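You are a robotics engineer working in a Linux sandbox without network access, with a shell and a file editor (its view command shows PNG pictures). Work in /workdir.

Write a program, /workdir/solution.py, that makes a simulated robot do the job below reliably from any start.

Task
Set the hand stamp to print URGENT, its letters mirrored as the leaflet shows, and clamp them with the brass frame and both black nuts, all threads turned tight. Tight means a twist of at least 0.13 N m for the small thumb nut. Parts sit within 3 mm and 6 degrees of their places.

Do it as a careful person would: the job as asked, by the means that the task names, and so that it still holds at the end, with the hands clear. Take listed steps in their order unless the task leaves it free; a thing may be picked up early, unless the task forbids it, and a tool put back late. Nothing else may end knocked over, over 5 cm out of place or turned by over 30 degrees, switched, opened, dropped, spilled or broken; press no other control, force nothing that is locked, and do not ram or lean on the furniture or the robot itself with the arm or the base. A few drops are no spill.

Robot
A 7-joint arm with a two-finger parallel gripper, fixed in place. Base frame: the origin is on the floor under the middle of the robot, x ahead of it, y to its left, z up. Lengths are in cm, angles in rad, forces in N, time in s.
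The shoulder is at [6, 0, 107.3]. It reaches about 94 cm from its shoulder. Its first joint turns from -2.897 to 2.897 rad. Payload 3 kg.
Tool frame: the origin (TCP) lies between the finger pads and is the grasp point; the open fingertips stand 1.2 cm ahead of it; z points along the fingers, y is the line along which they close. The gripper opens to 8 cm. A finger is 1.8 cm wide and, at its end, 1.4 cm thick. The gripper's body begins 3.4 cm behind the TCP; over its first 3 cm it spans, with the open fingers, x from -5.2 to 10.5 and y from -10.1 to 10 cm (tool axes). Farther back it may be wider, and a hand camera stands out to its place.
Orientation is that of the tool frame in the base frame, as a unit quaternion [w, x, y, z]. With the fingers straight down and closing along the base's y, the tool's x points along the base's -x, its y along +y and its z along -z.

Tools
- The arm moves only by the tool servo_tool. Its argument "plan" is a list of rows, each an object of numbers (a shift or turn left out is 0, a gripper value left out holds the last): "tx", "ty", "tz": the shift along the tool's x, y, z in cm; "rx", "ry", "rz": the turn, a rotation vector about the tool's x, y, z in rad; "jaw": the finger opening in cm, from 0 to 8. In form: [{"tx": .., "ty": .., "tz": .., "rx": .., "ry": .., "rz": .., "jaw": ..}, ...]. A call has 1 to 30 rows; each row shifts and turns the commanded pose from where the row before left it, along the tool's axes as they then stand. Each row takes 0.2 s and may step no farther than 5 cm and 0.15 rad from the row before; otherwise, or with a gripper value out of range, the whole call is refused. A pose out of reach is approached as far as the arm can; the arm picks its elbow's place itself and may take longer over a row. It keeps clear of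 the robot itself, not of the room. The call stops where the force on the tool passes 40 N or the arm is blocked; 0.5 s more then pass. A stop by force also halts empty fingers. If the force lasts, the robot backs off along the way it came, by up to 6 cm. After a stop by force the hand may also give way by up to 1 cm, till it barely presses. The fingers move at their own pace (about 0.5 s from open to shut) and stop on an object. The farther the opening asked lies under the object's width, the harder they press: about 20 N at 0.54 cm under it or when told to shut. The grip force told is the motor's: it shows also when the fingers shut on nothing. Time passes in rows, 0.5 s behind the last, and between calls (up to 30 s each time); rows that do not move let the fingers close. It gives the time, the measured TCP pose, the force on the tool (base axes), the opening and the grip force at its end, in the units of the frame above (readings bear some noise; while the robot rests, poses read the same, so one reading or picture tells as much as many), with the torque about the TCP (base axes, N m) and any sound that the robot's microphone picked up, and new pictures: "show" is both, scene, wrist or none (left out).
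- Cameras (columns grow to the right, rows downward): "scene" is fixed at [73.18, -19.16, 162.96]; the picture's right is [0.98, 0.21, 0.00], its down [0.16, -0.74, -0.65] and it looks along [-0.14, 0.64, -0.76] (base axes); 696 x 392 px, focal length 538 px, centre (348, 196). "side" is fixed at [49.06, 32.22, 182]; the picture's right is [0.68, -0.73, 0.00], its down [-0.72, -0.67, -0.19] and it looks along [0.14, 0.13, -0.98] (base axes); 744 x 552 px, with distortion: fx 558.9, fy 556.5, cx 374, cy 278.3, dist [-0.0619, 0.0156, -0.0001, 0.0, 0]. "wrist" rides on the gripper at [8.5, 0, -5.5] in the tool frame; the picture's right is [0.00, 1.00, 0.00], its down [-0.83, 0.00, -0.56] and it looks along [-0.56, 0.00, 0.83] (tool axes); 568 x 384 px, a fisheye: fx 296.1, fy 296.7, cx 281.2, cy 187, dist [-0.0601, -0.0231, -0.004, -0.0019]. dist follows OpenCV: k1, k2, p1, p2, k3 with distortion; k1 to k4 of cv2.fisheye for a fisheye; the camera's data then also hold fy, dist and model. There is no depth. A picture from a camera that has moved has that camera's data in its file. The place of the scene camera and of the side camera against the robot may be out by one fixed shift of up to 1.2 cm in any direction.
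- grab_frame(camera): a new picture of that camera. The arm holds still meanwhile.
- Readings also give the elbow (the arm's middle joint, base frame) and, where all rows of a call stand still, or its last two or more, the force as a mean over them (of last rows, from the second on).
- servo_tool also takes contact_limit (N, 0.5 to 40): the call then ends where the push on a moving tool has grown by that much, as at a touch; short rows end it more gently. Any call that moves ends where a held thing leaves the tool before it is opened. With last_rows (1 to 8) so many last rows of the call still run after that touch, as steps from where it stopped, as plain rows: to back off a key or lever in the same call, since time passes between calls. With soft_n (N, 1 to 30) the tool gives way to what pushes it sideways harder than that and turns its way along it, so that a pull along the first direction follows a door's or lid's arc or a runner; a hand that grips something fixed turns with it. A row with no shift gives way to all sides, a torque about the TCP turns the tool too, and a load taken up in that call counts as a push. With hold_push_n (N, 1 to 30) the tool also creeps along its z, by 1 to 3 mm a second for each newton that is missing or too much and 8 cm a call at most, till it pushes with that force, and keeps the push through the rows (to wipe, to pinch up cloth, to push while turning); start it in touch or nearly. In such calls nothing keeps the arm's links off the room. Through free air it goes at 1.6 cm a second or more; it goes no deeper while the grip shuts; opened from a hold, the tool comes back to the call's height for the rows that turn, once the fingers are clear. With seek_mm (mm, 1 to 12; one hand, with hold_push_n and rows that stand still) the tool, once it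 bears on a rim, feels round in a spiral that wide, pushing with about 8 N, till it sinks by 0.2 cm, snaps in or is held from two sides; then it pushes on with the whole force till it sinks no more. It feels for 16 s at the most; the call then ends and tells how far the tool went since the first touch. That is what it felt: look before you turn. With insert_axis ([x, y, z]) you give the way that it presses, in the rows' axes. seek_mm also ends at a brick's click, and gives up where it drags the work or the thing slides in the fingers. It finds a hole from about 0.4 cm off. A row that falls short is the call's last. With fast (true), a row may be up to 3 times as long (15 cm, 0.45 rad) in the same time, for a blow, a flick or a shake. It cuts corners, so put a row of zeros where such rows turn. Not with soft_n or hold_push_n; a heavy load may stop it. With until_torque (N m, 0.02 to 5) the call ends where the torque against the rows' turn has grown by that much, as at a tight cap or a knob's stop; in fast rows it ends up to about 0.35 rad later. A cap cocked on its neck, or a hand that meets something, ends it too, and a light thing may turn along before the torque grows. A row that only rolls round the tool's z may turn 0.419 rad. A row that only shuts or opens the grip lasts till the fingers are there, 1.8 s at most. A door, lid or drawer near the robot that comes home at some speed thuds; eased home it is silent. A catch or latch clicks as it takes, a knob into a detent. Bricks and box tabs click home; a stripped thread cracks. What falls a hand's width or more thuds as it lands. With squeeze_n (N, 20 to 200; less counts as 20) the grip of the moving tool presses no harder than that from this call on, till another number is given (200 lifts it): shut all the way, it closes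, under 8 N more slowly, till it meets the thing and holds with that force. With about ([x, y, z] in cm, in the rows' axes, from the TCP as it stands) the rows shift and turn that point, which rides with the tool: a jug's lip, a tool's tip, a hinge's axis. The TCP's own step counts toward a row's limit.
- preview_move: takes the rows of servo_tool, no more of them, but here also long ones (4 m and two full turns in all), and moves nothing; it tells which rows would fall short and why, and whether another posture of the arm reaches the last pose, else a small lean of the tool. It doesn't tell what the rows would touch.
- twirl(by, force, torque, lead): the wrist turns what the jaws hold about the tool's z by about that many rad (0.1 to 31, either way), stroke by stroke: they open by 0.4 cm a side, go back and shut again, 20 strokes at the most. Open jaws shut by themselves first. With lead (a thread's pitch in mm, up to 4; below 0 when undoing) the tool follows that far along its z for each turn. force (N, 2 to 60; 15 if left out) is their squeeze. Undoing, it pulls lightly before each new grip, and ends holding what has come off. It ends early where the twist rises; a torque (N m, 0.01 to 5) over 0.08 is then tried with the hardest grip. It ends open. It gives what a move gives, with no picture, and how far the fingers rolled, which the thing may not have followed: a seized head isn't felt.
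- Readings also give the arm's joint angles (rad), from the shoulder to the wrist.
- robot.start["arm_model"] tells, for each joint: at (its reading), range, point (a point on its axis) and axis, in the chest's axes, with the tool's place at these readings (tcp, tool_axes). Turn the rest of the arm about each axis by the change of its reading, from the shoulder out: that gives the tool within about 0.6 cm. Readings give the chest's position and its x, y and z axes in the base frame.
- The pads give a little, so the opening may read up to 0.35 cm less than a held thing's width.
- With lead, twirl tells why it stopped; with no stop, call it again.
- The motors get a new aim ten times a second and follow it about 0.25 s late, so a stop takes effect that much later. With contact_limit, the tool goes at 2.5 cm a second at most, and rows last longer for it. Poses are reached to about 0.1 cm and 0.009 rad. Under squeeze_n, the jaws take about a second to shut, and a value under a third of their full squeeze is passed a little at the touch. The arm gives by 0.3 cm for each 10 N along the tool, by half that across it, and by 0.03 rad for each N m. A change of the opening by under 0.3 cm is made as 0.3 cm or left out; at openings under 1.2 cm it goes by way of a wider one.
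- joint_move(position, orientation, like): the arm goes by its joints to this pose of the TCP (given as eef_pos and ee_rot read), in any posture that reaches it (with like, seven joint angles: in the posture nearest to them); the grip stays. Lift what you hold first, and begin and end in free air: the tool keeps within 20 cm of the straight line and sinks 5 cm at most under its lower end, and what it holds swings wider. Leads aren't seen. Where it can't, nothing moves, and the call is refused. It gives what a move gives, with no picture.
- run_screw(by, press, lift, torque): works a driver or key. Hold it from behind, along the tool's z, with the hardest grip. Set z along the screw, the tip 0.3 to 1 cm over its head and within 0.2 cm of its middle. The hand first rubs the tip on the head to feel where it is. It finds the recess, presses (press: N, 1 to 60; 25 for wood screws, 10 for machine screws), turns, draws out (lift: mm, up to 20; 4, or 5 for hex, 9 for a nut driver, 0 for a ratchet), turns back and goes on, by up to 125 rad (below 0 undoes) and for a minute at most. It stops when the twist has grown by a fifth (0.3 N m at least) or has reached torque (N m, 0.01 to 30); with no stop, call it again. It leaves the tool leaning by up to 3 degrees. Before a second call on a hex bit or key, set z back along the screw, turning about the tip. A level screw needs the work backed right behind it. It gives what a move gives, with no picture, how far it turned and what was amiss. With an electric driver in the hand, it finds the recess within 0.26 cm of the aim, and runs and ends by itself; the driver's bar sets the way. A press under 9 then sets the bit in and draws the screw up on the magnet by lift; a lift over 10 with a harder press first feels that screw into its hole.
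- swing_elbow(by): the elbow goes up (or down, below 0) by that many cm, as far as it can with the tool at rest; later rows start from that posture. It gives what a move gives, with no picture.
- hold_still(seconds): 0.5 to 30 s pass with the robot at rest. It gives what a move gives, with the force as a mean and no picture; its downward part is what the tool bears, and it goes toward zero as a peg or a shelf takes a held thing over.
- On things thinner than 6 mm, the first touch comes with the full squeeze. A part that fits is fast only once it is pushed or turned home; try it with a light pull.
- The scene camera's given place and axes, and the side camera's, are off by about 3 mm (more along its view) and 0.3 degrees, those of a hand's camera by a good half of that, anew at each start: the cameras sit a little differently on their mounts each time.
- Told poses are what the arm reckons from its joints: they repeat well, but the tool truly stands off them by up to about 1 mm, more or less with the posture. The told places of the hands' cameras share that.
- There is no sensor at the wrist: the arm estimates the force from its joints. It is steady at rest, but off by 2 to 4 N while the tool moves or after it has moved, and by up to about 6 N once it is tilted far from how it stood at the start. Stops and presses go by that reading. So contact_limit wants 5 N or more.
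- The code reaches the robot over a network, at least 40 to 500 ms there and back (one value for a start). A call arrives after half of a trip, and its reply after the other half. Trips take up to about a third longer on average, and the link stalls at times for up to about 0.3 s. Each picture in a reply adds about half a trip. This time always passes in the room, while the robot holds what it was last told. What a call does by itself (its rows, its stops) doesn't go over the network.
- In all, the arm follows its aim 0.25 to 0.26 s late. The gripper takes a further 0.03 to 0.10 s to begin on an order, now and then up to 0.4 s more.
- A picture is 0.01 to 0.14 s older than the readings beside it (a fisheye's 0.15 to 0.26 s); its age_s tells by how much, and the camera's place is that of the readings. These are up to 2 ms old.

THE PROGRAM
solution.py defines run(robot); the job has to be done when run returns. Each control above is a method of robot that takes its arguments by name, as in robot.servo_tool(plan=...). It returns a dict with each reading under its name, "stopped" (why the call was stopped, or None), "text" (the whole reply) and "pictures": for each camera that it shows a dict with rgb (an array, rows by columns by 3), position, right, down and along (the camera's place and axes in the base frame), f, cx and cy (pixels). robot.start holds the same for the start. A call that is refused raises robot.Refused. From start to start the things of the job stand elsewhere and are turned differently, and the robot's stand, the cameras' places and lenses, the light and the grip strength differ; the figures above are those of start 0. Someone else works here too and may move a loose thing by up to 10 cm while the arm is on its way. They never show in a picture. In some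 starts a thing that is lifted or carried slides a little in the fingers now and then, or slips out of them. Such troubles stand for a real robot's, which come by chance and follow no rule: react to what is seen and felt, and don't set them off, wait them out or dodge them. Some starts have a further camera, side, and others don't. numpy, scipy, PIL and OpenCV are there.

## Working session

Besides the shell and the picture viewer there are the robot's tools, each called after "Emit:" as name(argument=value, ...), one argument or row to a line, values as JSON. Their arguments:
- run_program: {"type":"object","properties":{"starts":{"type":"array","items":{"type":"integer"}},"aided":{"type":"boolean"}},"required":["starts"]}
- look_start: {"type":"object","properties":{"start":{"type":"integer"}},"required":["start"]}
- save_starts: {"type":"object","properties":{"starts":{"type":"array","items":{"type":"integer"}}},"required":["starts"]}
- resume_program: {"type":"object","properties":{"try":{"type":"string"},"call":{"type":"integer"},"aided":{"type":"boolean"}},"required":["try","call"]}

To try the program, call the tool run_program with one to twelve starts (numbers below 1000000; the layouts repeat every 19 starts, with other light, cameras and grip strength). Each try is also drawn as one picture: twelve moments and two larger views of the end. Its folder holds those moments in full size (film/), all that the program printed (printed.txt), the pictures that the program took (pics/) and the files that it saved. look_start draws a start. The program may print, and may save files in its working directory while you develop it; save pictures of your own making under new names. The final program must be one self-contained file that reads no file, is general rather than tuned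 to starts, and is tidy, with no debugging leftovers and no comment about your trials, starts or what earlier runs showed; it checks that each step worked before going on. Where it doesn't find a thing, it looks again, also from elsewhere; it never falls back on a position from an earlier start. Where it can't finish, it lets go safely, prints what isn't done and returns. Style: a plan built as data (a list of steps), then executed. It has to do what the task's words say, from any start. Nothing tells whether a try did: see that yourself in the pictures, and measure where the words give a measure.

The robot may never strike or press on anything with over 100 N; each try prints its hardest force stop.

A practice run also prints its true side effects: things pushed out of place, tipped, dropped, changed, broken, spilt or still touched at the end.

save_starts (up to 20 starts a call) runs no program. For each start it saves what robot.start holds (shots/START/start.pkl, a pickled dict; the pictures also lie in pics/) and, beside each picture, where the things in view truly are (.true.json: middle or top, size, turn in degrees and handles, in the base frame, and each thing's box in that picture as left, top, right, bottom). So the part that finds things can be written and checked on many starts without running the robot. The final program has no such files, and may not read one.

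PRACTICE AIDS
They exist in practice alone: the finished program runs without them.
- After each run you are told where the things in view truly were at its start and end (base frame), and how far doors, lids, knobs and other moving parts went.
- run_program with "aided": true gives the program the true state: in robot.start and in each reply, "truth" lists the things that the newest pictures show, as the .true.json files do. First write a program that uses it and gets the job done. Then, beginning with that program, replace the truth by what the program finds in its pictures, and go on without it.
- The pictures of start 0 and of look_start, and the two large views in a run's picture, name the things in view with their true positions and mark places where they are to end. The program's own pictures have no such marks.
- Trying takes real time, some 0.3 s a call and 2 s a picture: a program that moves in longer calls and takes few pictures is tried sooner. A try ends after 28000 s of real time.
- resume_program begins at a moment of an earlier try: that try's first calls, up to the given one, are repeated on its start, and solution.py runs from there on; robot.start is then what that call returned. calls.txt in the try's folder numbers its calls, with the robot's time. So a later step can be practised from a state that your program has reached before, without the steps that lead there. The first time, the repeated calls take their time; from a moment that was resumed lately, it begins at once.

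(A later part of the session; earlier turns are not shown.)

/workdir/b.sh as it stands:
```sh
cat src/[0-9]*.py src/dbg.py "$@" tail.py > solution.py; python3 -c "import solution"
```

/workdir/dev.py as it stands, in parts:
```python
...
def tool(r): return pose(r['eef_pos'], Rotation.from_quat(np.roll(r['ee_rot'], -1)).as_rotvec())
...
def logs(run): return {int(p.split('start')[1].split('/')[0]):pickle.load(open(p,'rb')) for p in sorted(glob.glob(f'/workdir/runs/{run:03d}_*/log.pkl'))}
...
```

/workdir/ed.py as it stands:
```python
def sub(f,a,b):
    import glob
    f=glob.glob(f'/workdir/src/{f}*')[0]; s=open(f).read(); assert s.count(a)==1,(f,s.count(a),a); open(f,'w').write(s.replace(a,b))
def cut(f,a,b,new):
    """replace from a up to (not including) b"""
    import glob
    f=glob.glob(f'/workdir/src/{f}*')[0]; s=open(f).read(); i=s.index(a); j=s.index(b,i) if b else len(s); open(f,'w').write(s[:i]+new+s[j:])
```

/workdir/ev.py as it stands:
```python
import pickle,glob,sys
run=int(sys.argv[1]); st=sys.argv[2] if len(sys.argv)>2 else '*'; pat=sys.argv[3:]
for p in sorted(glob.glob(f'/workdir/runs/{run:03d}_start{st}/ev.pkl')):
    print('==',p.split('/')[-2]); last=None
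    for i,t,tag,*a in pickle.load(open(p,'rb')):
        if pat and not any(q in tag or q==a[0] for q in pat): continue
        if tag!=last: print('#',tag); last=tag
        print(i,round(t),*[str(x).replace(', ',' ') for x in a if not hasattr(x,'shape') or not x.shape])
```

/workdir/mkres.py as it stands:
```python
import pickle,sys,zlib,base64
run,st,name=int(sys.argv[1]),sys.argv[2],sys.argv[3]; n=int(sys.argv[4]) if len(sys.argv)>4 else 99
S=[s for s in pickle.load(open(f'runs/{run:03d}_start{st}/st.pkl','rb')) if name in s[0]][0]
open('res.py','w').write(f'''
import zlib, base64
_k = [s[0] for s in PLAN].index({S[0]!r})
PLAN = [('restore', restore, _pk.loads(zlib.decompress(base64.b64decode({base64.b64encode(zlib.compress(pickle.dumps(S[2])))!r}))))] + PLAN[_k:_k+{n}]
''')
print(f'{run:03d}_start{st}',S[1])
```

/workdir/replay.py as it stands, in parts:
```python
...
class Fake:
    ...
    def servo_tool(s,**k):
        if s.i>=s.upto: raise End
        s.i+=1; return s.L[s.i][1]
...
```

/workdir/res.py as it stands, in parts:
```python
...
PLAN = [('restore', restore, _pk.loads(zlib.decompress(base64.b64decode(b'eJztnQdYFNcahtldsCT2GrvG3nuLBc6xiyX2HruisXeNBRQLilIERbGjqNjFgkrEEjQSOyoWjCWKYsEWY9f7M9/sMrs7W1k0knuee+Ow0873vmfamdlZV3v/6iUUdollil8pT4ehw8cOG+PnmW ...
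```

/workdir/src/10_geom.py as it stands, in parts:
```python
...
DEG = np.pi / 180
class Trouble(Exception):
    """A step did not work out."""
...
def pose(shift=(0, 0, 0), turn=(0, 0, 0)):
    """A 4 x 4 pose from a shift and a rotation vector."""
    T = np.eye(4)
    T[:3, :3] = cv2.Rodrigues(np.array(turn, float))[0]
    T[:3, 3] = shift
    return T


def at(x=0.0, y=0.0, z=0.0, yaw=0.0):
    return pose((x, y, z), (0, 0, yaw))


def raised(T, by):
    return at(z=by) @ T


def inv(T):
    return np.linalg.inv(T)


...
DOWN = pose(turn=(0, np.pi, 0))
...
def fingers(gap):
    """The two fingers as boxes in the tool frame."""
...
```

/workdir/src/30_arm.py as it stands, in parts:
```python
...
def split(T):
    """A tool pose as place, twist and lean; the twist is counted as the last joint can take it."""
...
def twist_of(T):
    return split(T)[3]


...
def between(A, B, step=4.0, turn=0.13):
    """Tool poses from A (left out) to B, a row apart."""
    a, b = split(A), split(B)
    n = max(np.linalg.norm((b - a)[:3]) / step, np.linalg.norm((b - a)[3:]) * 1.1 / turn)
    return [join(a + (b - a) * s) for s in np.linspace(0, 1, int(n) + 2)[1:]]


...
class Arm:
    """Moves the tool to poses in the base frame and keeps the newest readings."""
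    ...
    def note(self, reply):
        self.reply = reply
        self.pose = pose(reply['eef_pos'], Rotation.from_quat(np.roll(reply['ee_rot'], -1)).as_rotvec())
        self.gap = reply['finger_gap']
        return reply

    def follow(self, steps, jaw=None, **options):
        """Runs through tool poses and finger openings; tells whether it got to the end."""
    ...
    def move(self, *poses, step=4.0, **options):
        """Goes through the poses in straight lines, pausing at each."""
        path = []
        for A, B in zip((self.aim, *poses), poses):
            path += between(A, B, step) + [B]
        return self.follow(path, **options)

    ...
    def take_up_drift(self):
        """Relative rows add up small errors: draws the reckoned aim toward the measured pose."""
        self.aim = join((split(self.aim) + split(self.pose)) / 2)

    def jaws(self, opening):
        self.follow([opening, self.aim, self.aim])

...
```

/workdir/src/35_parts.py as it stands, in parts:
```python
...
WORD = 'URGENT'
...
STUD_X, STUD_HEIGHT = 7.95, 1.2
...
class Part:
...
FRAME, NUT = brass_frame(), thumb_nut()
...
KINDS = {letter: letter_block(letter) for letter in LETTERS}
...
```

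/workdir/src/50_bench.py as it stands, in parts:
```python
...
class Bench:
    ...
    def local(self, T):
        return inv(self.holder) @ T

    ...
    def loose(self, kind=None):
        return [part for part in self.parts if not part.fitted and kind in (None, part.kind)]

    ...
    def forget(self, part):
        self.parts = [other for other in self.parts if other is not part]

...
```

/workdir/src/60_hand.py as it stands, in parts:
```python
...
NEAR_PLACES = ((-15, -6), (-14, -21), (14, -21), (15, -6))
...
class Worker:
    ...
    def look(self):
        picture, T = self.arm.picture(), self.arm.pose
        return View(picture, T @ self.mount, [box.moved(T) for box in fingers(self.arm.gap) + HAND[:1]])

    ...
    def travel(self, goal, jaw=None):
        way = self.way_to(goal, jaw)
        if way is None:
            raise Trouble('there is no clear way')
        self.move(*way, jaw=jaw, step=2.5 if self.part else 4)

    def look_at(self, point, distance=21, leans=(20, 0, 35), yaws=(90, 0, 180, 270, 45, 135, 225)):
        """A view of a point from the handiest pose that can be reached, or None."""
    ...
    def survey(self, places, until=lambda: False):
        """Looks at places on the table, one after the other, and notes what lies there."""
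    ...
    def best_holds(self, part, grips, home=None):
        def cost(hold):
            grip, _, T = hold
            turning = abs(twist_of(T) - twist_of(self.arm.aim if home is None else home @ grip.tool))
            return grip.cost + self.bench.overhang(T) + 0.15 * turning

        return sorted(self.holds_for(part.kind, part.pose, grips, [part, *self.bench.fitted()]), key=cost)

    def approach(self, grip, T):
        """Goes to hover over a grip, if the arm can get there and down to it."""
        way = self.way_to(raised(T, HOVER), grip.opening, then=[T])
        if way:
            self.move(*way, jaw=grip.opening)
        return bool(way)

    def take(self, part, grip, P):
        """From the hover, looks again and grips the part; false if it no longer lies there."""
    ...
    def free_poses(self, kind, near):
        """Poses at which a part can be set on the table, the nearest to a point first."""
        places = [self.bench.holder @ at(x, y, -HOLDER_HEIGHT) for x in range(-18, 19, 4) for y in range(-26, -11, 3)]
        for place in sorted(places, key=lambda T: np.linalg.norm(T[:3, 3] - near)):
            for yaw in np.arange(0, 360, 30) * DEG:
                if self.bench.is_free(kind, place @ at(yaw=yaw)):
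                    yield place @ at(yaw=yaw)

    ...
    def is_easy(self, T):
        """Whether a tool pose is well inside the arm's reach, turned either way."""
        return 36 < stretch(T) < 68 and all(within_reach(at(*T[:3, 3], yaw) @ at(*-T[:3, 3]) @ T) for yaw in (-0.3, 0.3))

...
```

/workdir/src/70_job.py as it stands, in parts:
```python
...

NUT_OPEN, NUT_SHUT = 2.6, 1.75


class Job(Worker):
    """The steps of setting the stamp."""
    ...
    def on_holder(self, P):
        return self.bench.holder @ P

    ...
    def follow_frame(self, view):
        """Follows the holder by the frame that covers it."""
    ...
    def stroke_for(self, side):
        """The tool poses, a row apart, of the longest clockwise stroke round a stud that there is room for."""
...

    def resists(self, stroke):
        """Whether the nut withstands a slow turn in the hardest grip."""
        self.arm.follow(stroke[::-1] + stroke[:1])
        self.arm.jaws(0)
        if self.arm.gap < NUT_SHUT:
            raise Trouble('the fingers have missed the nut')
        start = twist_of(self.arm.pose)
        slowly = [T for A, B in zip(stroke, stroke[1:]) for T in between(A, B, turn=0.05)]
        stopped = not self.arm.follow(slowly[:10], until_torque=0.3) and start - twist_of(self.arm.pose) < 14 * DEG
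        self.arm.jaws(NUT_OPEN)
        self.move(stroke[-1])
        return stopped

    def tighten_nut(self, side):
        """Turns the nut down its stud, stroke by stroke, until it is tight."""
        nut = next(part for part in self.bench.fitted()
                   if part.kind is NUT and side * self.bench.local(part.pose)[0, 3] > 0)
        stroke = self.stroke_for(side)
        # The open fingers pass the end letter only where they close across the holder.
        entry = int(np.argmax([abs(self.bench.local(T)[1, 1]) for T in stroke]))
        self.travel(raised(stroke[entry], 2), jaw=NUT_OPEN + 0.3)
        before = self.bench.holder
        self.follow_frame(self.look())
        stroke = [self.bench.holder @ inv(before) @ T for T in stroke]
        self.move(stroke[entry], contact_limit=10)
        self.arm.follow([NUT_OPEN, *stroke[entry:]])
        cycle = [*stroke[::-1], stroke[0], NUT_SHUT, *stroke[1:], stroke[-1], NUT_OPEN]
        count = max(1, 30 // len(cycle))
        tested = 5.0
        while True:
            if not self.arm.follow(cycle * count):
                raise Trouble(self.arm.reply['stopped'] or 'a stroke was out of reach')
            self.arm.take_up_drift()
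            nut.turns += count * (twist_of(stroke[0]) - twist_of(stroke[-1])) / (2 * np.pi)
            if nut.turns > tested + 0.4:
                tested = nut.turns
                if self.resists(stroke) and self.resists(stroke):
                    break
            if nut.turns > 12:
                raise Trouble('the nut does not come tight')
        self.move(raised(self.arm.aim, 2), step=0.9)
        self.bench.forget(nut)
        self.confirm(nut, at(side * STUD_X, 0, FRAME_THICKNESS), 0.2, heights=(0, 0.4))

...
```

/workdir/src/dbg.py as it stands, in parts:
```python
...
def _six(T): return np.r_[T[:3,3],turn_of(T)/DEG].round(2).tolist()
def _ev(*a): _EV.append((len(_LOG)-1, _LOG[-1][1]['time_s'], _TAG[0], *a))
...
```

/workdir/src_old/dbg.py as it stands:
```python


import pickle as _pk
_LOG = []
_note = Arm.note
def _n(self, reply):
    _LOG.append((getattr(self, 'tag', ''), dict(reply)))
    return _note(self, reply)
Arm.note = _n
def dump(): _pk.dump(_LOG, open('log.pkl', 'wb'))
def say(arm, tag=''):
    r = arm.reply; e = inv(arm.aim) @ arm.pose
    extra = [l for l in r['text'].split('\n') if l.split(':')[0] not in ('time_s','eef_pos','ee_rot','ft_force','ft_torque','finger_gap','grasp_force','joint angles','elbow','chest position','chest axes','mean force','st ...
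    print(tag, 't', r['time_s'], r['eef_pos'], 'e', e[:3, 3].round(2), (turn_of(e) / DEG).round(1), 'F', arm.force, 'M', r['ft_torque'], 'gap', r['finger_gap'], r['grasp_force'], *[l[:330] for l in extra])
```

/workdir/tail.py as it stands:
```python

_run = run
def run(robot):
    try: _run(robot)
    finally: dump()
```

```bash
cd /workdir && cat > ex5.py <<'E'
def measure(job):
    a = job.arm; stroke = job.stroke_for(1)
    entry = int(np.argmax([abs(job.bench.local(T)[1, 1]) for T in stroke]))
    job.travel(raised(stroke[entry], 2), jaw=NUT_OPEN + 0.3)
    job.move(stroke[entry], contact_limit=10)
    a.follow([NUT_OPEN, *stroke[:entry + 1][::-1]])
    def rot(T, d): return at(*T[:3, 3], -d * DEG) @ at(*-T[:3, 3]) @ T
    def yaw():
        a.follow([a.aim], show='scene'); return [t['yaw'] for t in a.reply['truth'] if 'nut' in t['name'] and t['centre'][2] > 80]
    tz = lambda: a.reply['ft_torque'][2]
    for k in range(8):
        a.follow([rot(stroke[0], 4 * k)] * 2)
        a.jaws(0); t0 = tz()
        a.follow([rot(a.aim, 3), rot(a.aim, 6)]); t1 = tz(); g = a.gap
        a.follow([a.aim] * 5); t2 = tz()
        job.robot.servo_tool(plan=[{'jaw': NUT_OPEN}]); a.follow([a.aim]); t3 = tz()
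        print('static', k, g, t0, t1, t2, t3, 'load', round(t1 - t3, 2), round(t2 - t3, 2))
    print(yaw())
    for g in (NUT_OPEN, 0):
        for lim in ((0.1, 0.15, 0.2, 0.25, 0.3) if g else (0.3, 0.35, 0.4, 0.5)):
            out = []
            for k in range(2):
                a.jaws(NUT_OPEN); a.move(stroke[0]); a.jaws(g); s = twist_of(a.pose)
                ok = a.follow([rot(stroke[0], 3 * i) for i in range(1, 13)], until_torque=lim)
                out.append((ok, round((s - twist_of(a.pose)) / DEG)))
            print('until', g, lim, out)
    print(yaw())
    a.jaws(NUT_OPEN); a.move(rot(stroke[entry], -15))
    for tq in (0.13, 0.2, 0.3):
        r = a.note(job.robot.twirl(by=0.5, force=20, torque=tq)); a.aim = a.pose
        print(tq, [l for l in r['text'].split('\n') if 'roll' in l or 'stop' in l or 'twist' in l], round(twist_of(a.pose) / DEG), yaw())
        a.move(rot(stroke[entry], -15))
PLAN.append(('measure', measure))
E
sh b.sh res.py ex5.py
```

```text
(no output)
```

Emit:
resume_program(
  try="022_start44",
  call=218,
  aided=true,
)

```text
start 44: the program ran to its end; ended at 798 s after 137 calls; force stops 0; side effects: none; picture: runs/024_start44/film.png
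truly, at the start (base frame, cm): letter u block middle [35.2, 44.3, 75.2], turned 77.0 degrees; letter r block middle [52.0, 30.7, 75.2], turned 19.0 degrees; letter g block middle [59.6, 23.8, 75.2], turned -33.0 degrees; letter e block middle [39.6, 55.9, 75.2], turned 66.0 degrees; letter n block middle [64.6, 29.2, 75.2], turned 82.0 degrees; letter t block middle [42.4, 36.1, 75.2], turned 147.0 degrees; brass frame middle [53.5, 41.4, 75.6], turned -32.0 degrees; small thumb nut middle [47.1, 62.2, 74.5], turned 77.0 degrees; small thumb nut middle [38.3, 39.2, 74.5], turned 30.0 degrees; letter f block middle [33.8, 48.9, 75.2], turned -39.0 degrees; letter c block middle [43.2, 50.1, 75.2], turned -49.0 degrees
truly, at the end (base frame, cm): letter u block middle [61.8, 50.8, 82.6], turned -45.0 degrees; letter r block middle [60.5, 52.0, 82.6], turned -45.0 degrees; letter g block middle [59.3, 53.3, 82.6], turned -45.0 degrees; letter e block middle [58.1, 54.5, 82.6], turned -45.0 degrees; letter n block middle [56.8, 55.7, 82.6], turned 135.0 degrees; letter t block middle [55.6, 57.0, 82.6], turned -45.0 degrees; brass frame middle [58.7, 53.8, 82.4], turned -45.0 degrees; small thumb nut middle [64.4, 48.1, 83.1], turned 63.0 degrees; small thumb nut middle [38.3, 39.2, 74.5], turned 30.0 degrees; stamp holder middle [58.7, 53.8, 79.5], turned -45.0 degrees; frame rest middle [53.5, 41.4, 74.7], turned -32.0 degrees; letter c block middle [43.2, 50.1, 75.2], turned -49.0 degrees; sender label middle [81.7, 31.0, 80.5], turned 45.0 degrees; stamp leaflet middle [70.8, 73.8, 87.3], turned -54.0 degrees; green seal middle [85.3, 26.6, 80.6], turned -45.0 degrees; sticker feeder middle [87.6, 29.0, 77.2], turned -45.0 degrees
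static 0 2.06 0.13 0.4 0.28 0.2 load 0.2 0.08
static 1 2.09 0.31 0.53 0.47 0.31 load 0.22 0.16
static 2 2.12 0.24 0.19 0.13 -0.03 load 0.22 0.16
static 3 2.12 -0.07 0.19 0.12 0.06 load 0.13 0.06
static 4 2.12 0.07 0.2 0.14 0.14 load 0.06 0.0
static 5 2.12 0.21 0.22 0.22 0.12 load 0.1 0.1
static 6 2.09 0.23 0.16 0.12 0.06 load 0.1 0.06
static 7 2.06 0.12 0.07 0.04 0.16 load -0.09 -0.12
[65.0]
until 2.6 0.1 [(False, 20), (False, 35)]
until 2.6 0.15 [(False, 23), (True, 36)]
until 2.6 0.2 [(False, 6), (False, 20)]
until 2.6 0.25 [(False, 13), (True, 36)]
until 2.6 0.3 [(True, 36), (True, 36)]
until 0 0.3 [(False, 4), (False, 23)]
until 0 0.35 [(False, 3), (False, 4)]
until 0 0.4 [(False, 4), (False, 6)]
until 0 0.5 [(False, 9), (True, 36)]
[63.0]
0.13 ['fingers rolled: 0.035', 'stopped: the twist at the wrist rose to the torque asked for'] 136 [63.0]
0.2 ['fingers rolled: 0.035', 'stopped: the twist at the wrist rose to the torque asked for'] 135 [63.0]
0.3 ['fingers rolled: 0.506'] 114 [63.0]
The stamp is set to URGENT and clamped.
t 798.0 calls 129 cpu 1
```

```bash
cd /workdir && python3 mkres.py 21 48 "set on the right nut" && sh b.sh res.py
```

```text
021_start48 199
```

Emit:
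resume_program(
  try="021_start48",
  call=199,
  aided=true,
)

```text
start 48: the program ran to its end; ended at 1505 s after 301 calls; force stops 0; side effects: none; picture: runs/025_start48/film.png
truly, at the start (base frame, cm): letter u block middle [64.3, 51.6, 75.2], turned 1.0 degrees; letter r block middle [66.3, 30.4, 75.2], turned 49.0 degrees; letter g block middle [71.3, 41.7, 75.2], turned -172.0 degrees; letter e block middle [59.0, 39.8, 75.2], turned -99.0 degrees; letter n block middle [62.5, 35.6, 75.2], turned 172.0 degrees; letter t block middle [55.6, 34.5, 75.2], turned 115.0 degrees; brass frame middle [78.6, 25.0, 75.6], turned -72.0 degrees; small thumb nut middle [68.1, 36.6, 74.5], turned 134.0 degrees; small thumb nut middle [69.7, 17.6, 74.5], turned 29.0 degrees; letter f block middle [55.0, 41.9, 75.2], turned -39.0 degrees
truly, at the end (base frame, cm): letter u block middle [83.0, 43.5, 82.6], turned -45.0 degrees; letter r block middle [81.8, 44.7, 82.6], turned -45.0 degrees; letter g block middle [80.5, 46.0, 82.6], turned -45.0 degrees; letter e block middle [79.3, 47.3, 82.6], turned -45.0 degrees; letter n block middle [78.1, 48.5, 82.6], turned -45.0 degrees; letter t block middle [76.8, 49.8, 82.6], turned -45.0 degrees; brass frame middle [79.8, 46.7, 82.4], turned -45.0 degrees; small thumb nut middle [85.5, 41.0, 83.1], turned 111.0 degrees; small thumb nut middle [74.3, 52.3, 83.1], turned 1.0 degrees; stamp holder middle [79.9, 46.7, 79.5], turned -45.0 degrees; letter c block middle [64.4, 43.1, 75.2], turned -49.0 degrees; stamp leaflet middle [92.3, 63.7, 87.3], turned -56.0 degrees; letter f block middle [55.0, 41.9, 75.2], turned -39.0 degrees; frame rest middle [78.6, 25.0, 74.7], turned -72.0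 degrees; red tape gun middle [47.7, 66.7, 76.9], turned 55.0 degrees; sender label middle [102.9, 24.0, 80.5], turned 45.0 degrees
truly, parts that move: white carton right bottom flap turns from 90 (shut) to 0 (open) degrees: -0 at the start, -0 to -0 on the way, -0 at the end; white carton right wall turns from 90 (shut) to 0 (open) degrees: 2 at the start, 2 to 2 on the way, 2 at the end; white carton back bottom flap turns from 90 (shut) to 0 (open) degrees: 0 at the start, 0 to 0 on the way, 0 at the end; white carton back wall turns from 90 (shut) to 0 (open) degrees: 178 at the start, 178 to 178 on the way, 178 at the end
tighten the left nut: the nut does not come tight
tighten the left nut: the nut does not come tight
tighten the left nut: the nut does not come tight
tighten the left nut: the nut does not come tight
tighten the left nut: the nut does not come tight
Not done: tighten the left nut, inspect the stamp
t 1504.8 calls 292 cpu 4
```

```bash
cd /workdir && python3 ev.py 25 48 | cut -c1-170 | head -60 && cat > t.py <<'E'
from dev import *
L=logs(25)[48]
last=None
for i,(t,r) in enumerate(L[:215]):
    if 'tighten' in t and (r['grasp_force']>5 or r['stopped'] or i%6==0): print(i,round(r['time_s']),r['eef_pos'],round(twist_of(tool(r))/DEG),r['finger_gap'],r['grasp_force'],r['ft_force'],r['ft_torque'],(r['stopped'] or '')[:30],[(th['centre'],th['yaw']) for th in r.get('truth',[]) if 'nut' in th['name'] and th['centre'][2]>80] if r.get('pictures') else '')
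E
python3 t.py
```

```text
== 025_start48
# set on the right nut
1 368 take nut grip x-0.1 yaw-105 lean45 skew0 [-1.27 -15.43 -8.2 0.0 0.0 -0.09]
2 369 take [-0.04 -0.01 0.0 0.0 0.0 0.0] 0.86
5 374 fit_held [-0.0 -0.01 -0.17 0.63 -0.01 -0.0] 0.88
8 381 fit_held [-0.0 0.01 -0.08 0.08 -0.0 -0.0] 0.62
8 381 follow_frame [-0.02 -0.02 0.0 0.0 0.0 -0.21] 0.86
13 389 release [7.96 0.05 0.79 -0.0 -0.05 -0.3] [-0.6 -3.6 -0.5]
16 393 find_placed [-0.02 0.04 -0.13 0.0 0.0 -0.0] 0.79
# tighten the right nut
18 397 follow_frame [0.0 0.05 0.0 0.0 0.0 0.07] 0.81
90 796 stop stopped in row 4: the torque grew by the amount asked; the commanded p [85.32 40.86 84.49] [-1.7 -0.5 1.0] -0.15
95 806 stop stopped in row 8: the torque grew by the amount asked; the commanded p [85.44 40.98 84.58] [1.5 -0.7 1.1] -0.12
99 812 find_placed [-0.05 -0.08 -0.11 0.0 0.0 0.0] 0.82
99 812 find_placed [-0.04 -0.07 -0.36 0.0 0.0 0.0] 0.79
# set on the left nut
100 816 take nut grip x-0.0 yaw-105 lean25 skew0 [13.42 -27.81 -8.2 0.0 0.0 0.05]
101 817 take [-0.05 -0.03 0.0 0.0 0.0 0.0] 0.71
104 822 fit_held [-0.0 0.01 -0.1 -0.34 -0.01 0.0] 0.58
107 831 fit_held [-0.01 -0.0 -0.15 2.11 -0.04 -0.0] 0.5
107 831 follow_frame [-0.17 -0.13 0.0 0.0 0.0 -0.04] 0.85
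112 839 release [-7.9 -0.01 0.75 0.55 0.09 -0.07] [-0.6 -1.5 2.1]
115 843 find_placed [0.04 -0.01 -0.06 0.0 0.0 0.0] 0.79
# tighten the left nut
117 847 follow_frame [0.03 0.03 0.0 0.0 0.0 -0.05] 0.85
166 1104 stop stopped in row 8: the torque grew by the amount asked; the commanded p [73.98 52.18 84.54] [0.5 -0.6 0.8] -0.08
174 1135 stop stopped in row 9: the torque grew by the amount asked; the commanded p [73.96 52.16 84.58] [0.4 -1.0 0.3] 0.05
206 1259 stop stopped in row 9: the torque grew by the amount asked; the commanded p [73.86 52.1 84.57] [-0.2 -2.3 -0.1] -0.31
230 1352 stop stopped in row 10: the torque grew by the amount asked; the commanded  [73.9 52.19 84.52] [0.6 -1.1 0.6] 0.08
245 1399 follow_frame [0.05 0.03 0.0 0.0 0.0 -0.18] 0.83
257 1426 follow_frame [-0.0 -0.04 0.0 0.0 0.0 0.07] 0.85
263 1444 stop stopped in row 8: the torque grew by the amount asked; the commanded p [73.95 52.15 84.55] [0.0 0.1 1.1] -0.06
269 1454 follow_frame [-0.0 0.02 0.0 0.0 0.0 0.14] 0.82
281 1480 follow_frame [0.02 0.01 0.0 0.0 0.0 -0.24] 0.83
18 397 [85.4, 40.95, 86.54] 185 2.95 0.0 [-0.6, 0.1, -0.3] [0.13, 0.02, -0.19]  [([85.6, 41.1, 83.6], 134.0)]
24 436 [85.34, 41.0, 84.52] 185 2.57 0.0 [-3.2, -0.1, -1.3] [0.13, -0.27, -0.35]  
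30 490 [85.28, 41.03, 84.51] 185 2.57 0.1 [-1.7, -1.9, -0.6] [0.27, -0.21, 0.12]  
36 544 [85.2, 41.03, 84.54] 185 2.56 0.1 [-0.7, -0.7, 1.1] [0.24, 0.0, -0.18]  
42 597 [85.28, 41.03, 84.56] 185 2.65 0.1 [-2.2, -2.0, -1.3] [0.08, -0.3, -0.22]  
47 628 [85.38, 40.91, 84.54] 225 2.05 20.2 [-0.9, -0.7, -0.4] [0.18, -0.02, -0.08]  
48 631 [85.34, 40.95, 84.53] 205 2.05 19.9 [-0.6, -1.6, 0.4] [0.23, -0.02, -0.11]  
54 656 [85.35, 40.88, 84.52] 225 2.05 20.2 [0.2, -1.3, -0.5] [0.1, 0.13, -0.17]  
55 658 [85.33, 40.93, 84.51] 205 2.05 20.3 [0.7, -0.4, -0.3] [0.13, 0.11, -0.06]  
60 682 [85.35, 40.88, 84.57] 225 2.56 0.0 [-1.3, -0.6, -0.4] [0.08, 0.02, -0.02]  
61 684 [85.37, 40.87, 84.56] 225 2.03 20.2 [0.7, -0.6, -0.4] [0.03, 0.04, -0.12]  
62 686 [85.28, 40.91, 84.54] 206 2.11 19.9 [-0.5, -0.9, -0.1] [0.06, -0.05, -0.14]  
66 707 [85.21, 41.04, 84.5] 185 2.65 0.1 [-1.4, -0.7, -0.5] [0.12, -0.03, -0.08]  
68 711 [85.34, 40.84, 84.53] 225 2.03 19.9 [-0.2, -0.9, -0.4] [0.21, 0.22, -0.06]  
69 714 [85.31, 40.92, 84.52] 205 2.11 20.2 [1.0, 0.3, -0.3] [0.15, 0.2, 0.0]  
72 726 [85.25, 41.01, 84.51] 185 2.56 0.0 [-1.4, 0.1, 0.1] [0.05, -0.09, -0.05]  
75 738 [85.4, 40.88, 84.51] 225 2.05 19.9 [0.8, 0.3, 1.2] [-0.1, 0.05, -0.03]  
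76 741 [85.34, 40.92, 84.52] 205 2.11 20.1 [-1.0, -1.3, 0.1] [0.23, -0.02, -0.18]  
78 744 [85.27, 41.02, 84.54] 185 2.59 0.1 [-2.4, 0.2, -0.3] [0.01, -0.13, -0.17]  
82 765 [85.38, 40.89, 84.54] 225 2.03 19.7 [0.7, 0.2, 0.1] [-0.07, 0.21, -0.05]  
83 769 [85.3, 40.92, 84.57] 205 2.11 19.9 [-0.5, -1.8, 1.1] [0.21, 0.01, -0.17]  
84 770 [85.3, 40.92, 84.58] 205 2.59 0.1 [-0.8, 0.4, 0.4] [0.18, -0.07, -0.39]  
89 794 [85.35, 40.85, 84.48] 225 2.05 19.8 [0.0, -0.3, 1.0] [0.03, 0.17, -0.28]  
90 796 [85.32, 40.86, 84.49] 220 2.03 19.7 [-1.7, -0.5, 1.0] [0.02, 0.13, -0.15] stopped in row 4: the torque g 
94 804 [85.42, 40.96, 84.57] 225 2.05 19.7 [1.5, -1.0, 1.4] [-0.1, 0.35, -0.27]  
95 806 [85.44, 40.98, 84.58] 212 2.05 19.7 [1.5, -0.7, 1.1] [0.03, 0.12, -0.12] stopped in row 8: the torque g 
96 808 [85.44, 40.98, 84.59] 212 2.56 0.0 [-1.1, -0.8, 0.4] [-0.01, 0.01, -0.2]  
120 856 [73.89, 52.39, 84.5] 165 2.59 0.1 [-1.5, -0.6, -0.2] [0.13, -0.04, -0.13]  
126 896 [73.88, 52.36, 84.52] 165 2.57 0.1 [0.6, -1.7, 0.6] [0.33, 0.15, -0.1]  
132 936 [73.86, 52.42, 84.53] 165 2.59 0.0 [-1.5, -2.1, 1.6] [0.28, -0.09, 0.13]  
138 975 [73.87, 52.43, 84.56] 165 2.65 0.1 [-1.2, -1.4, 0.2] [0.19, -0.14, -0.19]  
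144 1016 [73.87, 52.39, 84.54] 165 2.59 0.0 [-1.0, 0.1, 0.1] [0.09, -0.09, -0.12]  
149 1039 [74.04, 52.1, 84.54] 235 2.03 20.1 [2.7, -1.4, 0.8] [-0.08, 0.22, -0.02]  
150 1042 [73.93, 52.24, 84.51] 209 2.03 19.9 [2.0, -3.0, 1.7] [0.05, 0.33, -0.09]  
156 1068 [74.01, 52.15, 84.56] 235 2.56 0.0 [0.5, 0.4, 1.6] [-0.14, 0.18, -0.07]  
157 1070 [74.03, 52.13, 84.56] 235 2.03 20.1 [1.4, -1.4, 0.5] [-0.22, 0.05, -0.08]  
158 1073 [73.93, 52.2, 84.54] 209 2.02 19.5 [1.5, -1.7, 0.5] [0.32, 0.11, -0.13]  
162 1090 [73.86, 52.37, 84.58] 165 2.57 0.1 [-1.4, -1.1, 0.4] [0.15, 0.03, 0.03]  
165 1101 [74.07, 52.15, 84.55] 235 2.07 19.8 [2.0, -1.9, 1.3] [-0.16, 0.24, -0.19]  
166 1104 [73.98, 52.18, 84.54] 216 2.05 19.3 [0.5, -0.6, 0.8] [-0.13, 0.16, -0.08] stopped in row 8: the torque g 
168 1108 [73.88, 52.5, 84.59] 165 2.56 0.0 [-1.4, -0.7, 1.0] [0.14, -0.02, -0.05]  
173 1132 [74.04, 52.11, 84.56] 235 2.09 20.0 [1.4, -1.0, 1.9] [-0.24, 0.42, -0.16]  
174 1135 [73.96, 52.16, 84.58] 218 2.05 19.2 [0.4, -1.0, 0.3] [-0.04, 0.06, 0.05] stopped in row 9: the torque g 
180 1161 [74.03, 52.15, 84.57] 235 2.61 0.2 [1.3, 0.3, 0.1] [-0.14, 0.17, -0.26]  
181 1162 [74.06, 52.14, 84.49] 235 2.09 19.5 [1.3, -2.7, -0.4] [-0.03, 0.0, -0.09]  
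182 1165 [74.02, 52.26, 84.49] 209 2.11 20.3 [-0.3, -4.2, -0.4] [0.01, 0.05, 0.04]  
186 1182 [73.88, 52.4, 84.49] 165 2.63 0.0 [-1.1, 0.0, 0.2] [0.17, 0.01, -0.21]  
189 1194 [74.06, 52.12, 84.55] 235 2.09 20.6 [2.5, -0.6, -0.3] [-0.05, 0.27, -0.14]  
190 1198 [73.88, 52.18, 84.52] 209 2.09 20.5 [1.1, -1.2, 0.2] [0.16, 0.1, -0.14]  
192 1202 [73.86, 52.37, 84.56] 165 2.57 0.1 [0.1, -0.4, -0.7] [0.21, 0.03, -0.21]  
197 1226 [74.08, 52.14, 84.57] 235 2.09 20.0 [1.3, 1.1, 1.5] [-0.36, 0.15, -0.07]  
198 1229 [73.93, 52.22, 84.56] 209 2.09 19.3 [-1.4, -0.4, 0.3] [0.01, 0.23, -0.24]  
204 1255 [74.02, 52.11, 84.61] 235 2.63 0.0 [0.3, 0.2, 1.2] [-0.2, 0.22, -0.17]  
205 1257 [74.03, 52.09, 84.59] 235 2.11 20.0 [1.4, -1.0, 0.4] [-0.23, 0.14, -0.12]  
206 1259 [73.86, 52.1, 84.57] 217 2.02 19.9 [-0.2, -2.3, -0.1] [0.01, 0.06, -0.31] stopped in row 9: the torque g 
210 1276 [73.91, 52.41, 84.5] 165 2.63 0.1 [-0.5, -0.1, 0.2] [0.34, 0.14, -0.2]  
213 1287 [74.04, 52.11, 84.55] 235 2.11 20.0 [0.9, -0.7, 1.5] [-0.14, 0.3, -0.11]  
214 1290 [73.99, 52.26, 84.54] 209 2.09 19.9 [1.4, 0.0, 0.5] [-0.12, 0.13, -0.15]  
```

```bash
cd /workdir && python3 mkres.py 25 48 "tighten the left nut" 0; cat > ex5.py <<'E'
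def measure(job, side):
    a = job.arm; stroke = job.stroke_for(side)
    entry = int(np.argmax([abs(job.bench.local(T)[1, 1]) for T in stroke]))
    job.travel(raised(stroke[entry], 2), jaw=NUT_OPEN + 0.3)
    before = job.bench.holder; job.follow_frame(job.look())
    stroke = [job.bench.holder @ inv(before) @ T for T in stroke]
    job.move(stroke[entry], contact_limit=10)
    a.follow([NUT_OPEN, *stroke[:entry + 1][::-1]])
    c = job.on_holder(at(side * STUD_X))[:3, 3]
    def rot(T, d): return at(*c, -d * DEG) @ at(*-c) @ T
    def yaw():
        a.follow([a.aim], show='scene'); return [(t['centre'][2], t['yaw']) for t in a.reply['truth'] if 'nut' in t['name'] and t['centre'][2] > 80]
    tz = lambda: a.reply['ft_torque'][2]
    print(yaw())
    for k in range(14):
        a.move(rot(stroke[0], 4 * (k % 8)))
        a.follow([0, a.aim]); t0 = tz(); g0 = a.gap
        a.follow([rot(a.aim, 4), rot(a.aim, 8)]); t1 = tz(); g = a.gap; w1 = twist_of(a.pose)
        a.follow([NUT_OPEN]); t3 = tz()
        print('static', k, g0, g, t0, t1, t3, 'load', round(t1 - t3, 2), 'relax', round((w1 - twist_of(a.pose)) / DEG, 2))
    print(yaw())
    a.move(stroke[entry]); job.move(raised(a.aim, 2))
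PLAN += [('measure', measure, -1), ('measure', measure, 1)]
E
sh b.sh res.py ex5.py
```

```text
025_start48 120
```

Emit:
resume_program(
  try="025_start48",
  call=319,
  aided=true,
)

```text
start 48: the program ran to its end; ended at 1013 s after 130 calls; force stops 0; side effects: none; picture: runs/026_start48/film.png
truly, at the start (base frame, cm): letter u block middle [64.3, 51.6, 75.2], turned 1.0 degrees; letter r block middle [66.3, 30.4, 75.2], turned 49.0 degrees; letter g block middle [71.3, 41.7, 75.2], turned -172.0 degrees; letter e block middle [59.0, 39.8, 75.2], turned -99.0 degrees; letter n block middle [62.5, 35.6, 75.2], turned 172.0 degrees; letter t block middle [55.6, 34.5, 75.2], turned 115.0 degrees; brass frame middle [78.6, 25.0, 75.6], turned -72.0 degrees; small thumb nut middle [68.1, 36.6, 74.5], turned 134.0 degrees; small thumb nut middle [69.7, 17.6, 74.5], turned 29.0 degrees; letter f block middle [55.0, 41.9, 75.2], turned -39.0 degrees
truly, at the end (base frame, cm): letter u block middle [82.9, 43.5, 82.6], turned -45.0 degrees; letter r block middle [81.7, 44.7, 82.6], turned -45.0 degrees; letter g block middle [80.4, 46.0, 82.6], turned -45.0 degrees; letter e block middle [79.2, 47.2, 82.6], turned -45.0 degrees; letter n block middle [78.0, 48.5, 82.6], turned -45.0 degrees; letter t block middle [76.7, 49.8, 82.6], turned -45.0 degrees; brass frame middle [79.8, 46.6, 82.4], turned -45.0 degrees; small thumb nut middle [85.6, 40.9, 83.1], turned 110.0 degrees; small thumb nut middle [74.2, 52.2, 83.6], turned -80.0 degrees; stamp holder middle [79.9, 46.6, 79.5], turned -45.0 degrees; frame rest middle [78.6, 25.0, 74.7], turned -72.0 degrees; stamp leaflet middle [92.3, 63.7, 87.3], turned -56.0 degrees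; letter c block middle [64.4, 43.1, 75.2], turned -49.0 degrees; sender label middle [102.9, 24.0, 80.5], turned 45.0 degrees; green seal middle [106.5, 19.6, 80.6], turned -45.0 degrees; sticker feeder middle [108.9, 21.9, 77.2], turned -45.0 degrees
[(83.1, 111.0), (83.6, 30.0)]
static 0 2.11 2.11 -0.01 -0.21 -0.11 load -0.1 relax 0.05
static 1 2.09 2.09 -0.01 0.11 -0.02 load 0.13 relax 0.0
static 2 2.05 2.05 -0.29 -0.17 -0.09 load -0.08 relax 0.0
static 3 2.05 2.05 -0.11 -0.02 -0.08 load 0.06 relax 0.0
static 4 2.07 2.09 -0.05 -0.11 -0.44 load 0.33 relax 0.0
static 5 2.09 2.09 -0.03 -0.09 -0.05 load -0.04 relax 0.0
static 6 2.11 2.11 -0.02 -0.05 -0.01 load -0.04 relax 0.0
static 7 2.12 2.12 -0.2 -0.27 -0.28 load 0.01 relax -0.12
static 8 2.12 2.12 -0.1 -0.05 -0.15 load 0.1 relax -0.16
static 9 2.12 2.12 0.0 -0.14 -0.09 load -0.05 relax 0.0
static 10 2.12 2.12 -0.05 -0.2 -0.16 load -0.04 relax 0.0
static 11 2.11 2.11 -0.15 -0.06 -0.17 load 0.11 relax 0.0
static 12 2.07 2.07 -0.32 -0.26 -0.25 load -0.01 relax 0.0
static 13 2.05 2.05 -0.11 -0.23 -0.22 load -0.01 relax 0.0
[(83.1, 111.0), (83.6, -79.0)]
[(83.1, 111.0), (83.6, -80.0)]
static 0 2.05 2.03 -0.06 -0.1 -0.11 load 0.01 relax 0.04
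static 1 2.03 2.05 0.03 0.03 -0.14 load 0.17 relax -0.0
static 2 2.02 2.05 -0.09 0.18 -0.27 load 0.45 relax 0.15
static 3 2.05 2.09 0.12 -0.07 -0.07 load 0.0 relax 0.51
static 4 2.05 2.11 -0.09 0.04 -0.14 load 0.18 relax 0.0
static 5 2.09 2.11 0.0 -0.1 -0.07 load -0.03 relax 0.0
static 6 2.11 2.09 -0.15 -0.27 -0.02 load -0.25 relax 0.0
static 7 2.11 2.05 -0.14 -0.25 -0.04 load -0.21 relax 0.0
static 8 2.05 2.03 0.01 0.07 -0.04 load 0.11 relax 0.51
static 9 2.03 2.03 -0.2 0.11 -0.07 load 0.18 relax 0.67
static 10 2.02 2.07 -0.13 0.14 -0.24 load 0.38 relax 0.15
static 11 2.03 2.09 -0.12 0.05 -0.16 load 0.21 relax 0.63
static 12 2.05 2.11 0.0 0.02 -0.26 load 0.28 relax 0.0
static 13 2.09 2.11 -0.08 -0.12 -0.09 load -0.03 relax 0.0
[(83.1, 110.0), (83.6, -80.0)]
The stamp is set to URGENT and clamped.
t 1012.6 calls 129 cpu 2
```

```bash
cd /workdir && tail -8 runs/014_start18/calls.txt; tail -12 runs/014_start18/printed.txt | cut -c1-250
```

```text
396 691.7 s servo_tool
397 692.6 s servo_tool
398 704.1 s twirl
399 705.3 s servo_tool
400 706.1 s servo_tool
401 707.0 s servo_tool
402 719.0 s twirl
403 720.1 s servo_tool
15 15.9 0.49   Mz [0.38 0.24 0.28 0.23 0.09 0.15 0.15 0.15] 0.209
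-20 -19.6 0.29   Mz [ 0.2   0.15  0.14 -0.01  0.1   0.06 -0.01  0.09] 0.09
   Mz [-0.06 -0.06 -0.05 -0.06 -0.06 -0.06 -0.05 -0.05] -0.056
[(83.1, 154.0)]
0.13 t 675.2 [64.27, 33.96, 84.04] e [-0. -0.  0.] [ 0. -0.  0.] F [-0.51 -0.97 -0.38] M [0.27, 0.08, -0.08] gap 3.32 0.0 fingers rolled: 0.017 strokes: 2 stopped: the twist at the wrist rose to the torque asked for
[(83.1, 154.0)]
0.18 t 689.8 [64.27, 33.96, 84.02] e [0. 0. 0.] [0. 0. 0.] F [-0.55 -0.04  0.31] M [-0.06, 0.16, -0.07] gap 3.32 0.0 fingers rolled: 0.035 strokes: 2 stopped: the twist at the wrist rose to the torque asked for
[(83.1, 155.0)]
0.25 t 704.1 [64.27, 33.96, 84.09] e [0. 0. 0.] [-0.  0. -0.] F [-0.3   1.35  2.09] M [-0.08, 0.19, -0.19] gap 3.34 0.0 fingers rolled: 0.175 strokes: 2 stopped: the twist at the wrist rose to the torque asked for
[(83.1, 154.0)]
0.4 t 719.0 [64.23, 33.96, 84.08] e [-0. -0.  0.] [-0. -0.  0.] F [-0.26 -0.77  0.34] M [0.0, -0.01, -0.12] gap 3.34 0.0 fingers rolled: 0.175 strokes: 2 stopped: the twist at the wrist rose to the torque asked for
[(83.1, 154.0)]
```

```bash
cd /workdir && cat > ex6.py <<'E'
def run(robot):
    a = Arm(robot); _TAG[0]='x'
    def rot(T, d): return at(*T[:3, 3], -d * DEG) @ at(*-T[:3, 3]) @ T
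    def yaw():
        a.follow([a.aim], show='scene'); return [(t['centre'][2], t['yaw']) for t in a.reply['truth'] if 'nut' in t['name'] and t['centre'][2] > 80]
    tz = lambda: a.reply['ft_torque'][2]
    print(twist_of(a.pose) / DEG, yaw())
    T0 = at(*a.pose[:3, 3], (135 + 20) * DEG) @ DOWN
    a.jaws(NUT_OPEN)
    for g in (1.9, 1.75, 0):
        a.move(T0); a.jaws(g); out = [(a.gap, a.reply['grasp_force'], tz())]
        for k in range(1, 9):
            a.follow([rot(T0, 5 * k)]); out.append((a.gap, tz()))
            if a.reply.get('sound'): print(a.reply['sound'])
        a.jaws(NUT_OPEN); print(g, out, tz(), yaw())
    for k in range(3):
        a.follow([rot(T0, 20), T0, T0, 0, T0, rot(T0, 20), rot(T0, 40), rot(T0, 40), NUT_OPEN]); print(a.reply['text'][-200:], yaw())
E
sh b.sh ex6.py
```

```text
(no output)
```

Emit:
resume_program(
  try="014_start18",
  call=403,
  aided=true,
)

```text
start 18: the program ran to its end; ended at 772 s after 44 calls; force stops 2, the hardest at 40 N; side effects: none; picture: runs/027_start18/film.png
truly, at the start (base frame, cm): letter u block middle [44.3, 43.5, 75.2], turned 71.0 degrees; letter r block middle [57.2, 28.0, 75.2], turned 54.0 degrees; letter g block middle [31.7, 28.2, 75.2], turned -161.0 degrees; letter e block middle [51.5, 11.2, 75.2], turned 27.0 degrees; letter n block middle [31.6, 42.8, 75.2], turned -130.0 degrees; letter t block middle [63.1, 24.6, 75.2], turned -31.0 degrees; brass frame middle [57.4, 20.0, 75.6], turned -45.0 degrees; small thumb nut middle [50.7, 17.2, 74.5], turned -165.0 degrees; small thumb nut middle [38.3, 27.0, 74.5], turned 21.0 degrees; letter f block middle [33.8, 34.8, 75.2], turned -39.0 degrees; letter c block middle [43.2, 36.0, 75.2], turned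 -49.0 degrees; stamp holder middle [58.7, 39.6, 79.5], turned -45.0 degrees; frame rest middle [57.4, 20.0, 74.7], turned -45.0 degrees
truly, at the end (base frame, cm): letter u block middle [61.7, 36.6, 82.6], turned -45.0 degrees; letter r block middle [60.5, 37.9, 82.6], turned -45.0 degrees; letter g block middle [59.2, 39.1, 82.6], turned -45.0 degrees; letter e block middle [58.0, 40.3, 82.6], turned -45.0 degrees; letter n block middle [56.8, 41.6, 82.6], turned -45.0 degrees; letter t block middle [55.5, 42.8, 82.6], turned -45.0 degrees; brass frame middle [58.7, 39.6, 82.4], turned -45.0 degrees; small thumb nut middle [64.3, 34.0, 83.1], turned 180.0 degrees; small thumb nut middle [38.3, 27.0, 74.5], turned 21.0 degrees; stamp holder middle [58.7, 39.6, 79.5], turned -45.0 degrees; frame rest middle [57.4, 20.0, 74.7], turned -45.0 degrees; stamp leaflet middle [71.8, 52.7, 87.3], turned -58.0 degrees; letter c block middle [43.2, 36.0, 75.2], turned -49.0 degrees; sender label middle [81.7, 16.9, 80.5], turned 45.0 degrees; green seal middle [85.3, 12.5, 80.6], turned -45.0 degrees; sticker feeder middle [87.6, 14.8, 77.2], turned -45.0 degrees
truly, parts that move: white carton right bottom flap turns from 90 (shut) to 0 (open) degrees: -0 at the start, -0 to -0 on the way, -0 at the end; white carton right wall turns from 90 (shut) to 0 (open) degrees: 2 at the start, 2 to 2 on the way, 2 at the end
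-2.5206076930071832 [(83.1, -179.0)]
1.9 [(2.11, 20.8, -0.07), (2.08, 0.01), (2.06, 0.06), (2.06, 0.13), (2.11, -0.05), (2.14, 0.05), (2.14, 0.02), (2.11, -0.05), (2.09, -0.1)] -0.12 [(83.1, -179.0)]
1.75 [(2.1, 25.1, 0.09), (2.06, 0.01), (2.05, 0.07), (2.06, 0.22), (2.09, 0.04), (2.12, 0.12), (2.12, 0.04), (2.11, 0.02), (2.08, -0.07)] -0.09 [(83.1, -179.0)]
0 [(2.08, 43.0, -0.06), (2.04, -0.13), (2.03, 0.18), (2.03, 0.37), (2.06, 0.3), (2.09, 0.12), (2.1, 0.02), (2.09, 0.03), (2.06, -0.1)] -0.2 [(83.1, 180.0)]
6.0]
joints allow a turn about the tool's z of: [4.014, -2.618]
chest position: [0.01, 0.0, 107.31]
chest axes: [[1.0, 0.0, 0.0], [0.0, 1.0, 0.0], [0.0, 0.0, 1.0]]
stops so far: 2, the hardest at 40 N [(83.1, 180.0)]
6.0]
joints allow a turn about the tool's z of: [4.014, -2.618]
chest position: [0.01, 0.0, 107.31]
chest axes: [[1.0, 0.0, 0.0], [0.0, 1.0, 0.0], [0.0, 0.0, 1.0]]
stops so far: 2, the hardest at 40 N [(83.1, 180.0)]
6.0]
joints allow a turn about the tool's z of: [4.014, -2.618]
chest position: [0.01, 0.0, 107.31]
chest axes: [[1.0, 0.0, 0.0], [0.0, 1.0, 0.0], [0.0, 0.0, 1.0]]
stops so far: 2, the hardest at 40 N [(83.1, 180.0)]
t 771.8 calls 45 cpu 1
```

```bash
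cd /workdir && python3 - <<'E'
from ed import *
cut('70','    def resists(self, stroke):','    def tighten_nut','''    def feel_at(self, T):
        """The fingers' opening and the twist about the upright, read at a tool pose."""
        if not self.arm.follow([T]):
            raise Trouble(self.arm.reply['stopped'] or 'a stroke was out of reach')
        return self.arm.gap, self.arm.reply['ft_torque'][2]

    def twist_borne(self, stroke):
        """The twist that the nut bears in the hardest grip, or None while it still follows the fingers.

        A nut that stands still spreads the pads as they climb over one of its corners."""
        steps = [T for A, B in zip(stroke, stroke[1:]) for T in between(A, B, turn=0.11)][-9:]
        idle = np.mean([self.feel_at(T)[1] for T in steps[::-1]])
        self.arm.jaws(0)
        if self.arm.gap < NUT_SHUT:
            raise Trouble('the fingers have missed the nut')
        gaps, twists = np.transpose([self.feel_at(T) for T in steps])
        self.arm.jaws(NUT_OPEN)
        rise = gaps - np.minimum.accumulate(gaps)
        climb = np.argmax(rise > rise.max() / 3)
        return twists[climb - 1:climb + 1].mean() - idle if rise.max() > 0.045 else None

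''')
cut('70','        tested = 5.0\n','        self.move(raised(self.arm.aim, 2), step=0.9)\n        self.bench.forget(nut)','''        twists = []
        while len(twists) < (3 if twists and np.mean(twists) > TIGHT else 6):
            if nut.turns > 2 * THREAD_TURNS:
                raise Trouble('the nut does not come tight')
            if not self.arm.follow(cycle * count):
                raise Trouble(self.arm.reply['stopped'] or 'a stroke was out of reach')
            self.arm.take_up_drift()
            nut.turns += count * (twist_of(stroke[0]) - twist_of(stroke[-1])) / (2 * np.pi)
            if nut.turns > THREAD_TURNS and (twist := self.twist_borne(stroke)) is not None:
                twists.append(twist)
        print(f'The nut stands still in the hardest grip and bears about {np.mean(twists):.2f} N m.')
''')
sub('70','NUT_OPEN, NUT_SHUT = 2.6, 1.75\n','NUT_OPEN, NUT_SHUT = 2.6, 1.75\nTHREAD_TURNS = 6.3\nTIGHT = 0.13\n')
E
cat > ex7.py <<'E'
def drops(job):
    rng = np.random.default_rng(int(abs(job.bench.holder[0, 3]) * 100))
    spots_ = []
    for k, kind in enumerate([KINDS[c] for c in WORD] + [NUT, NUT]):
        try:
            parts = job.bench.loose(kind)
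            if not parts: continue
            part = parts[0]
            holds = job.best_holds(part, [g for g in kind.rough_grips if not any(g.skew) and g.cost < 0.1] or kind.rough_grips)
            hold = next((h for h in holds[:6] if job.approach(h[0], h[2])), None)
            if hold is None or not job.take(part, *hold[:2]): continue
            places = [P for P in itertools.islice(job.free_poses(kind, job.on_holder(at(rng.uniform(-12, 12), -18, -8))[:3, 3]), 200) if all(np.linalg.norm(P[:3, 3] - s) > 6 for s in spots_) and job.is_easy(P @ inv(job.held))]
            if not places: places = [job.arm.pose @ job.held @ at(z=-2)]
            P = places[rng.integers(min(12, len(places)))]
            mode = k % 3
            h = (8, 5, 5)[mode]
            T = raised(P, h) @ inv(job.held)
            job.travel(T)
            if mode == 1 or kind is NUT: job.arm.move(T @ pose(turn=(0, -1.0 if kind is not NUT else -0.8, 0)))
            elif mode == 2: job.arm.move(raised(T, 3), raised(T, 3) @ pose(turn=(0.6, 0, 0)))
            job.arm.jaws(4); job.part = None
            job.arm.move(raised(T, 3))
            spots_.append(P[:3, 3]); _ev('dropped', kind.name, mode, _six(P))
            v = job.look_at(P[:3, 3], 23)
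        except Trouble as t:
            print(kind.name, t); job.part = None; job.arm.jaws(5); job.arm.move(raised(job.arm.aim, 4))
    _TAG[0] = 'views'
    job.bench.parts += [Part(NUT, pose(s + (0, 0, 2))) for s in spots_]
    for s in spots_[::2]:
        job.look_at(s, 17, leans=(20, 35, 0))
    job.survey(NEAR_PLACES, until=lambda: False)
PLAN = PLAN[:3] + [('drops', drops)]
E
sh b.sh ex7.py
```

```text
(no output)
```

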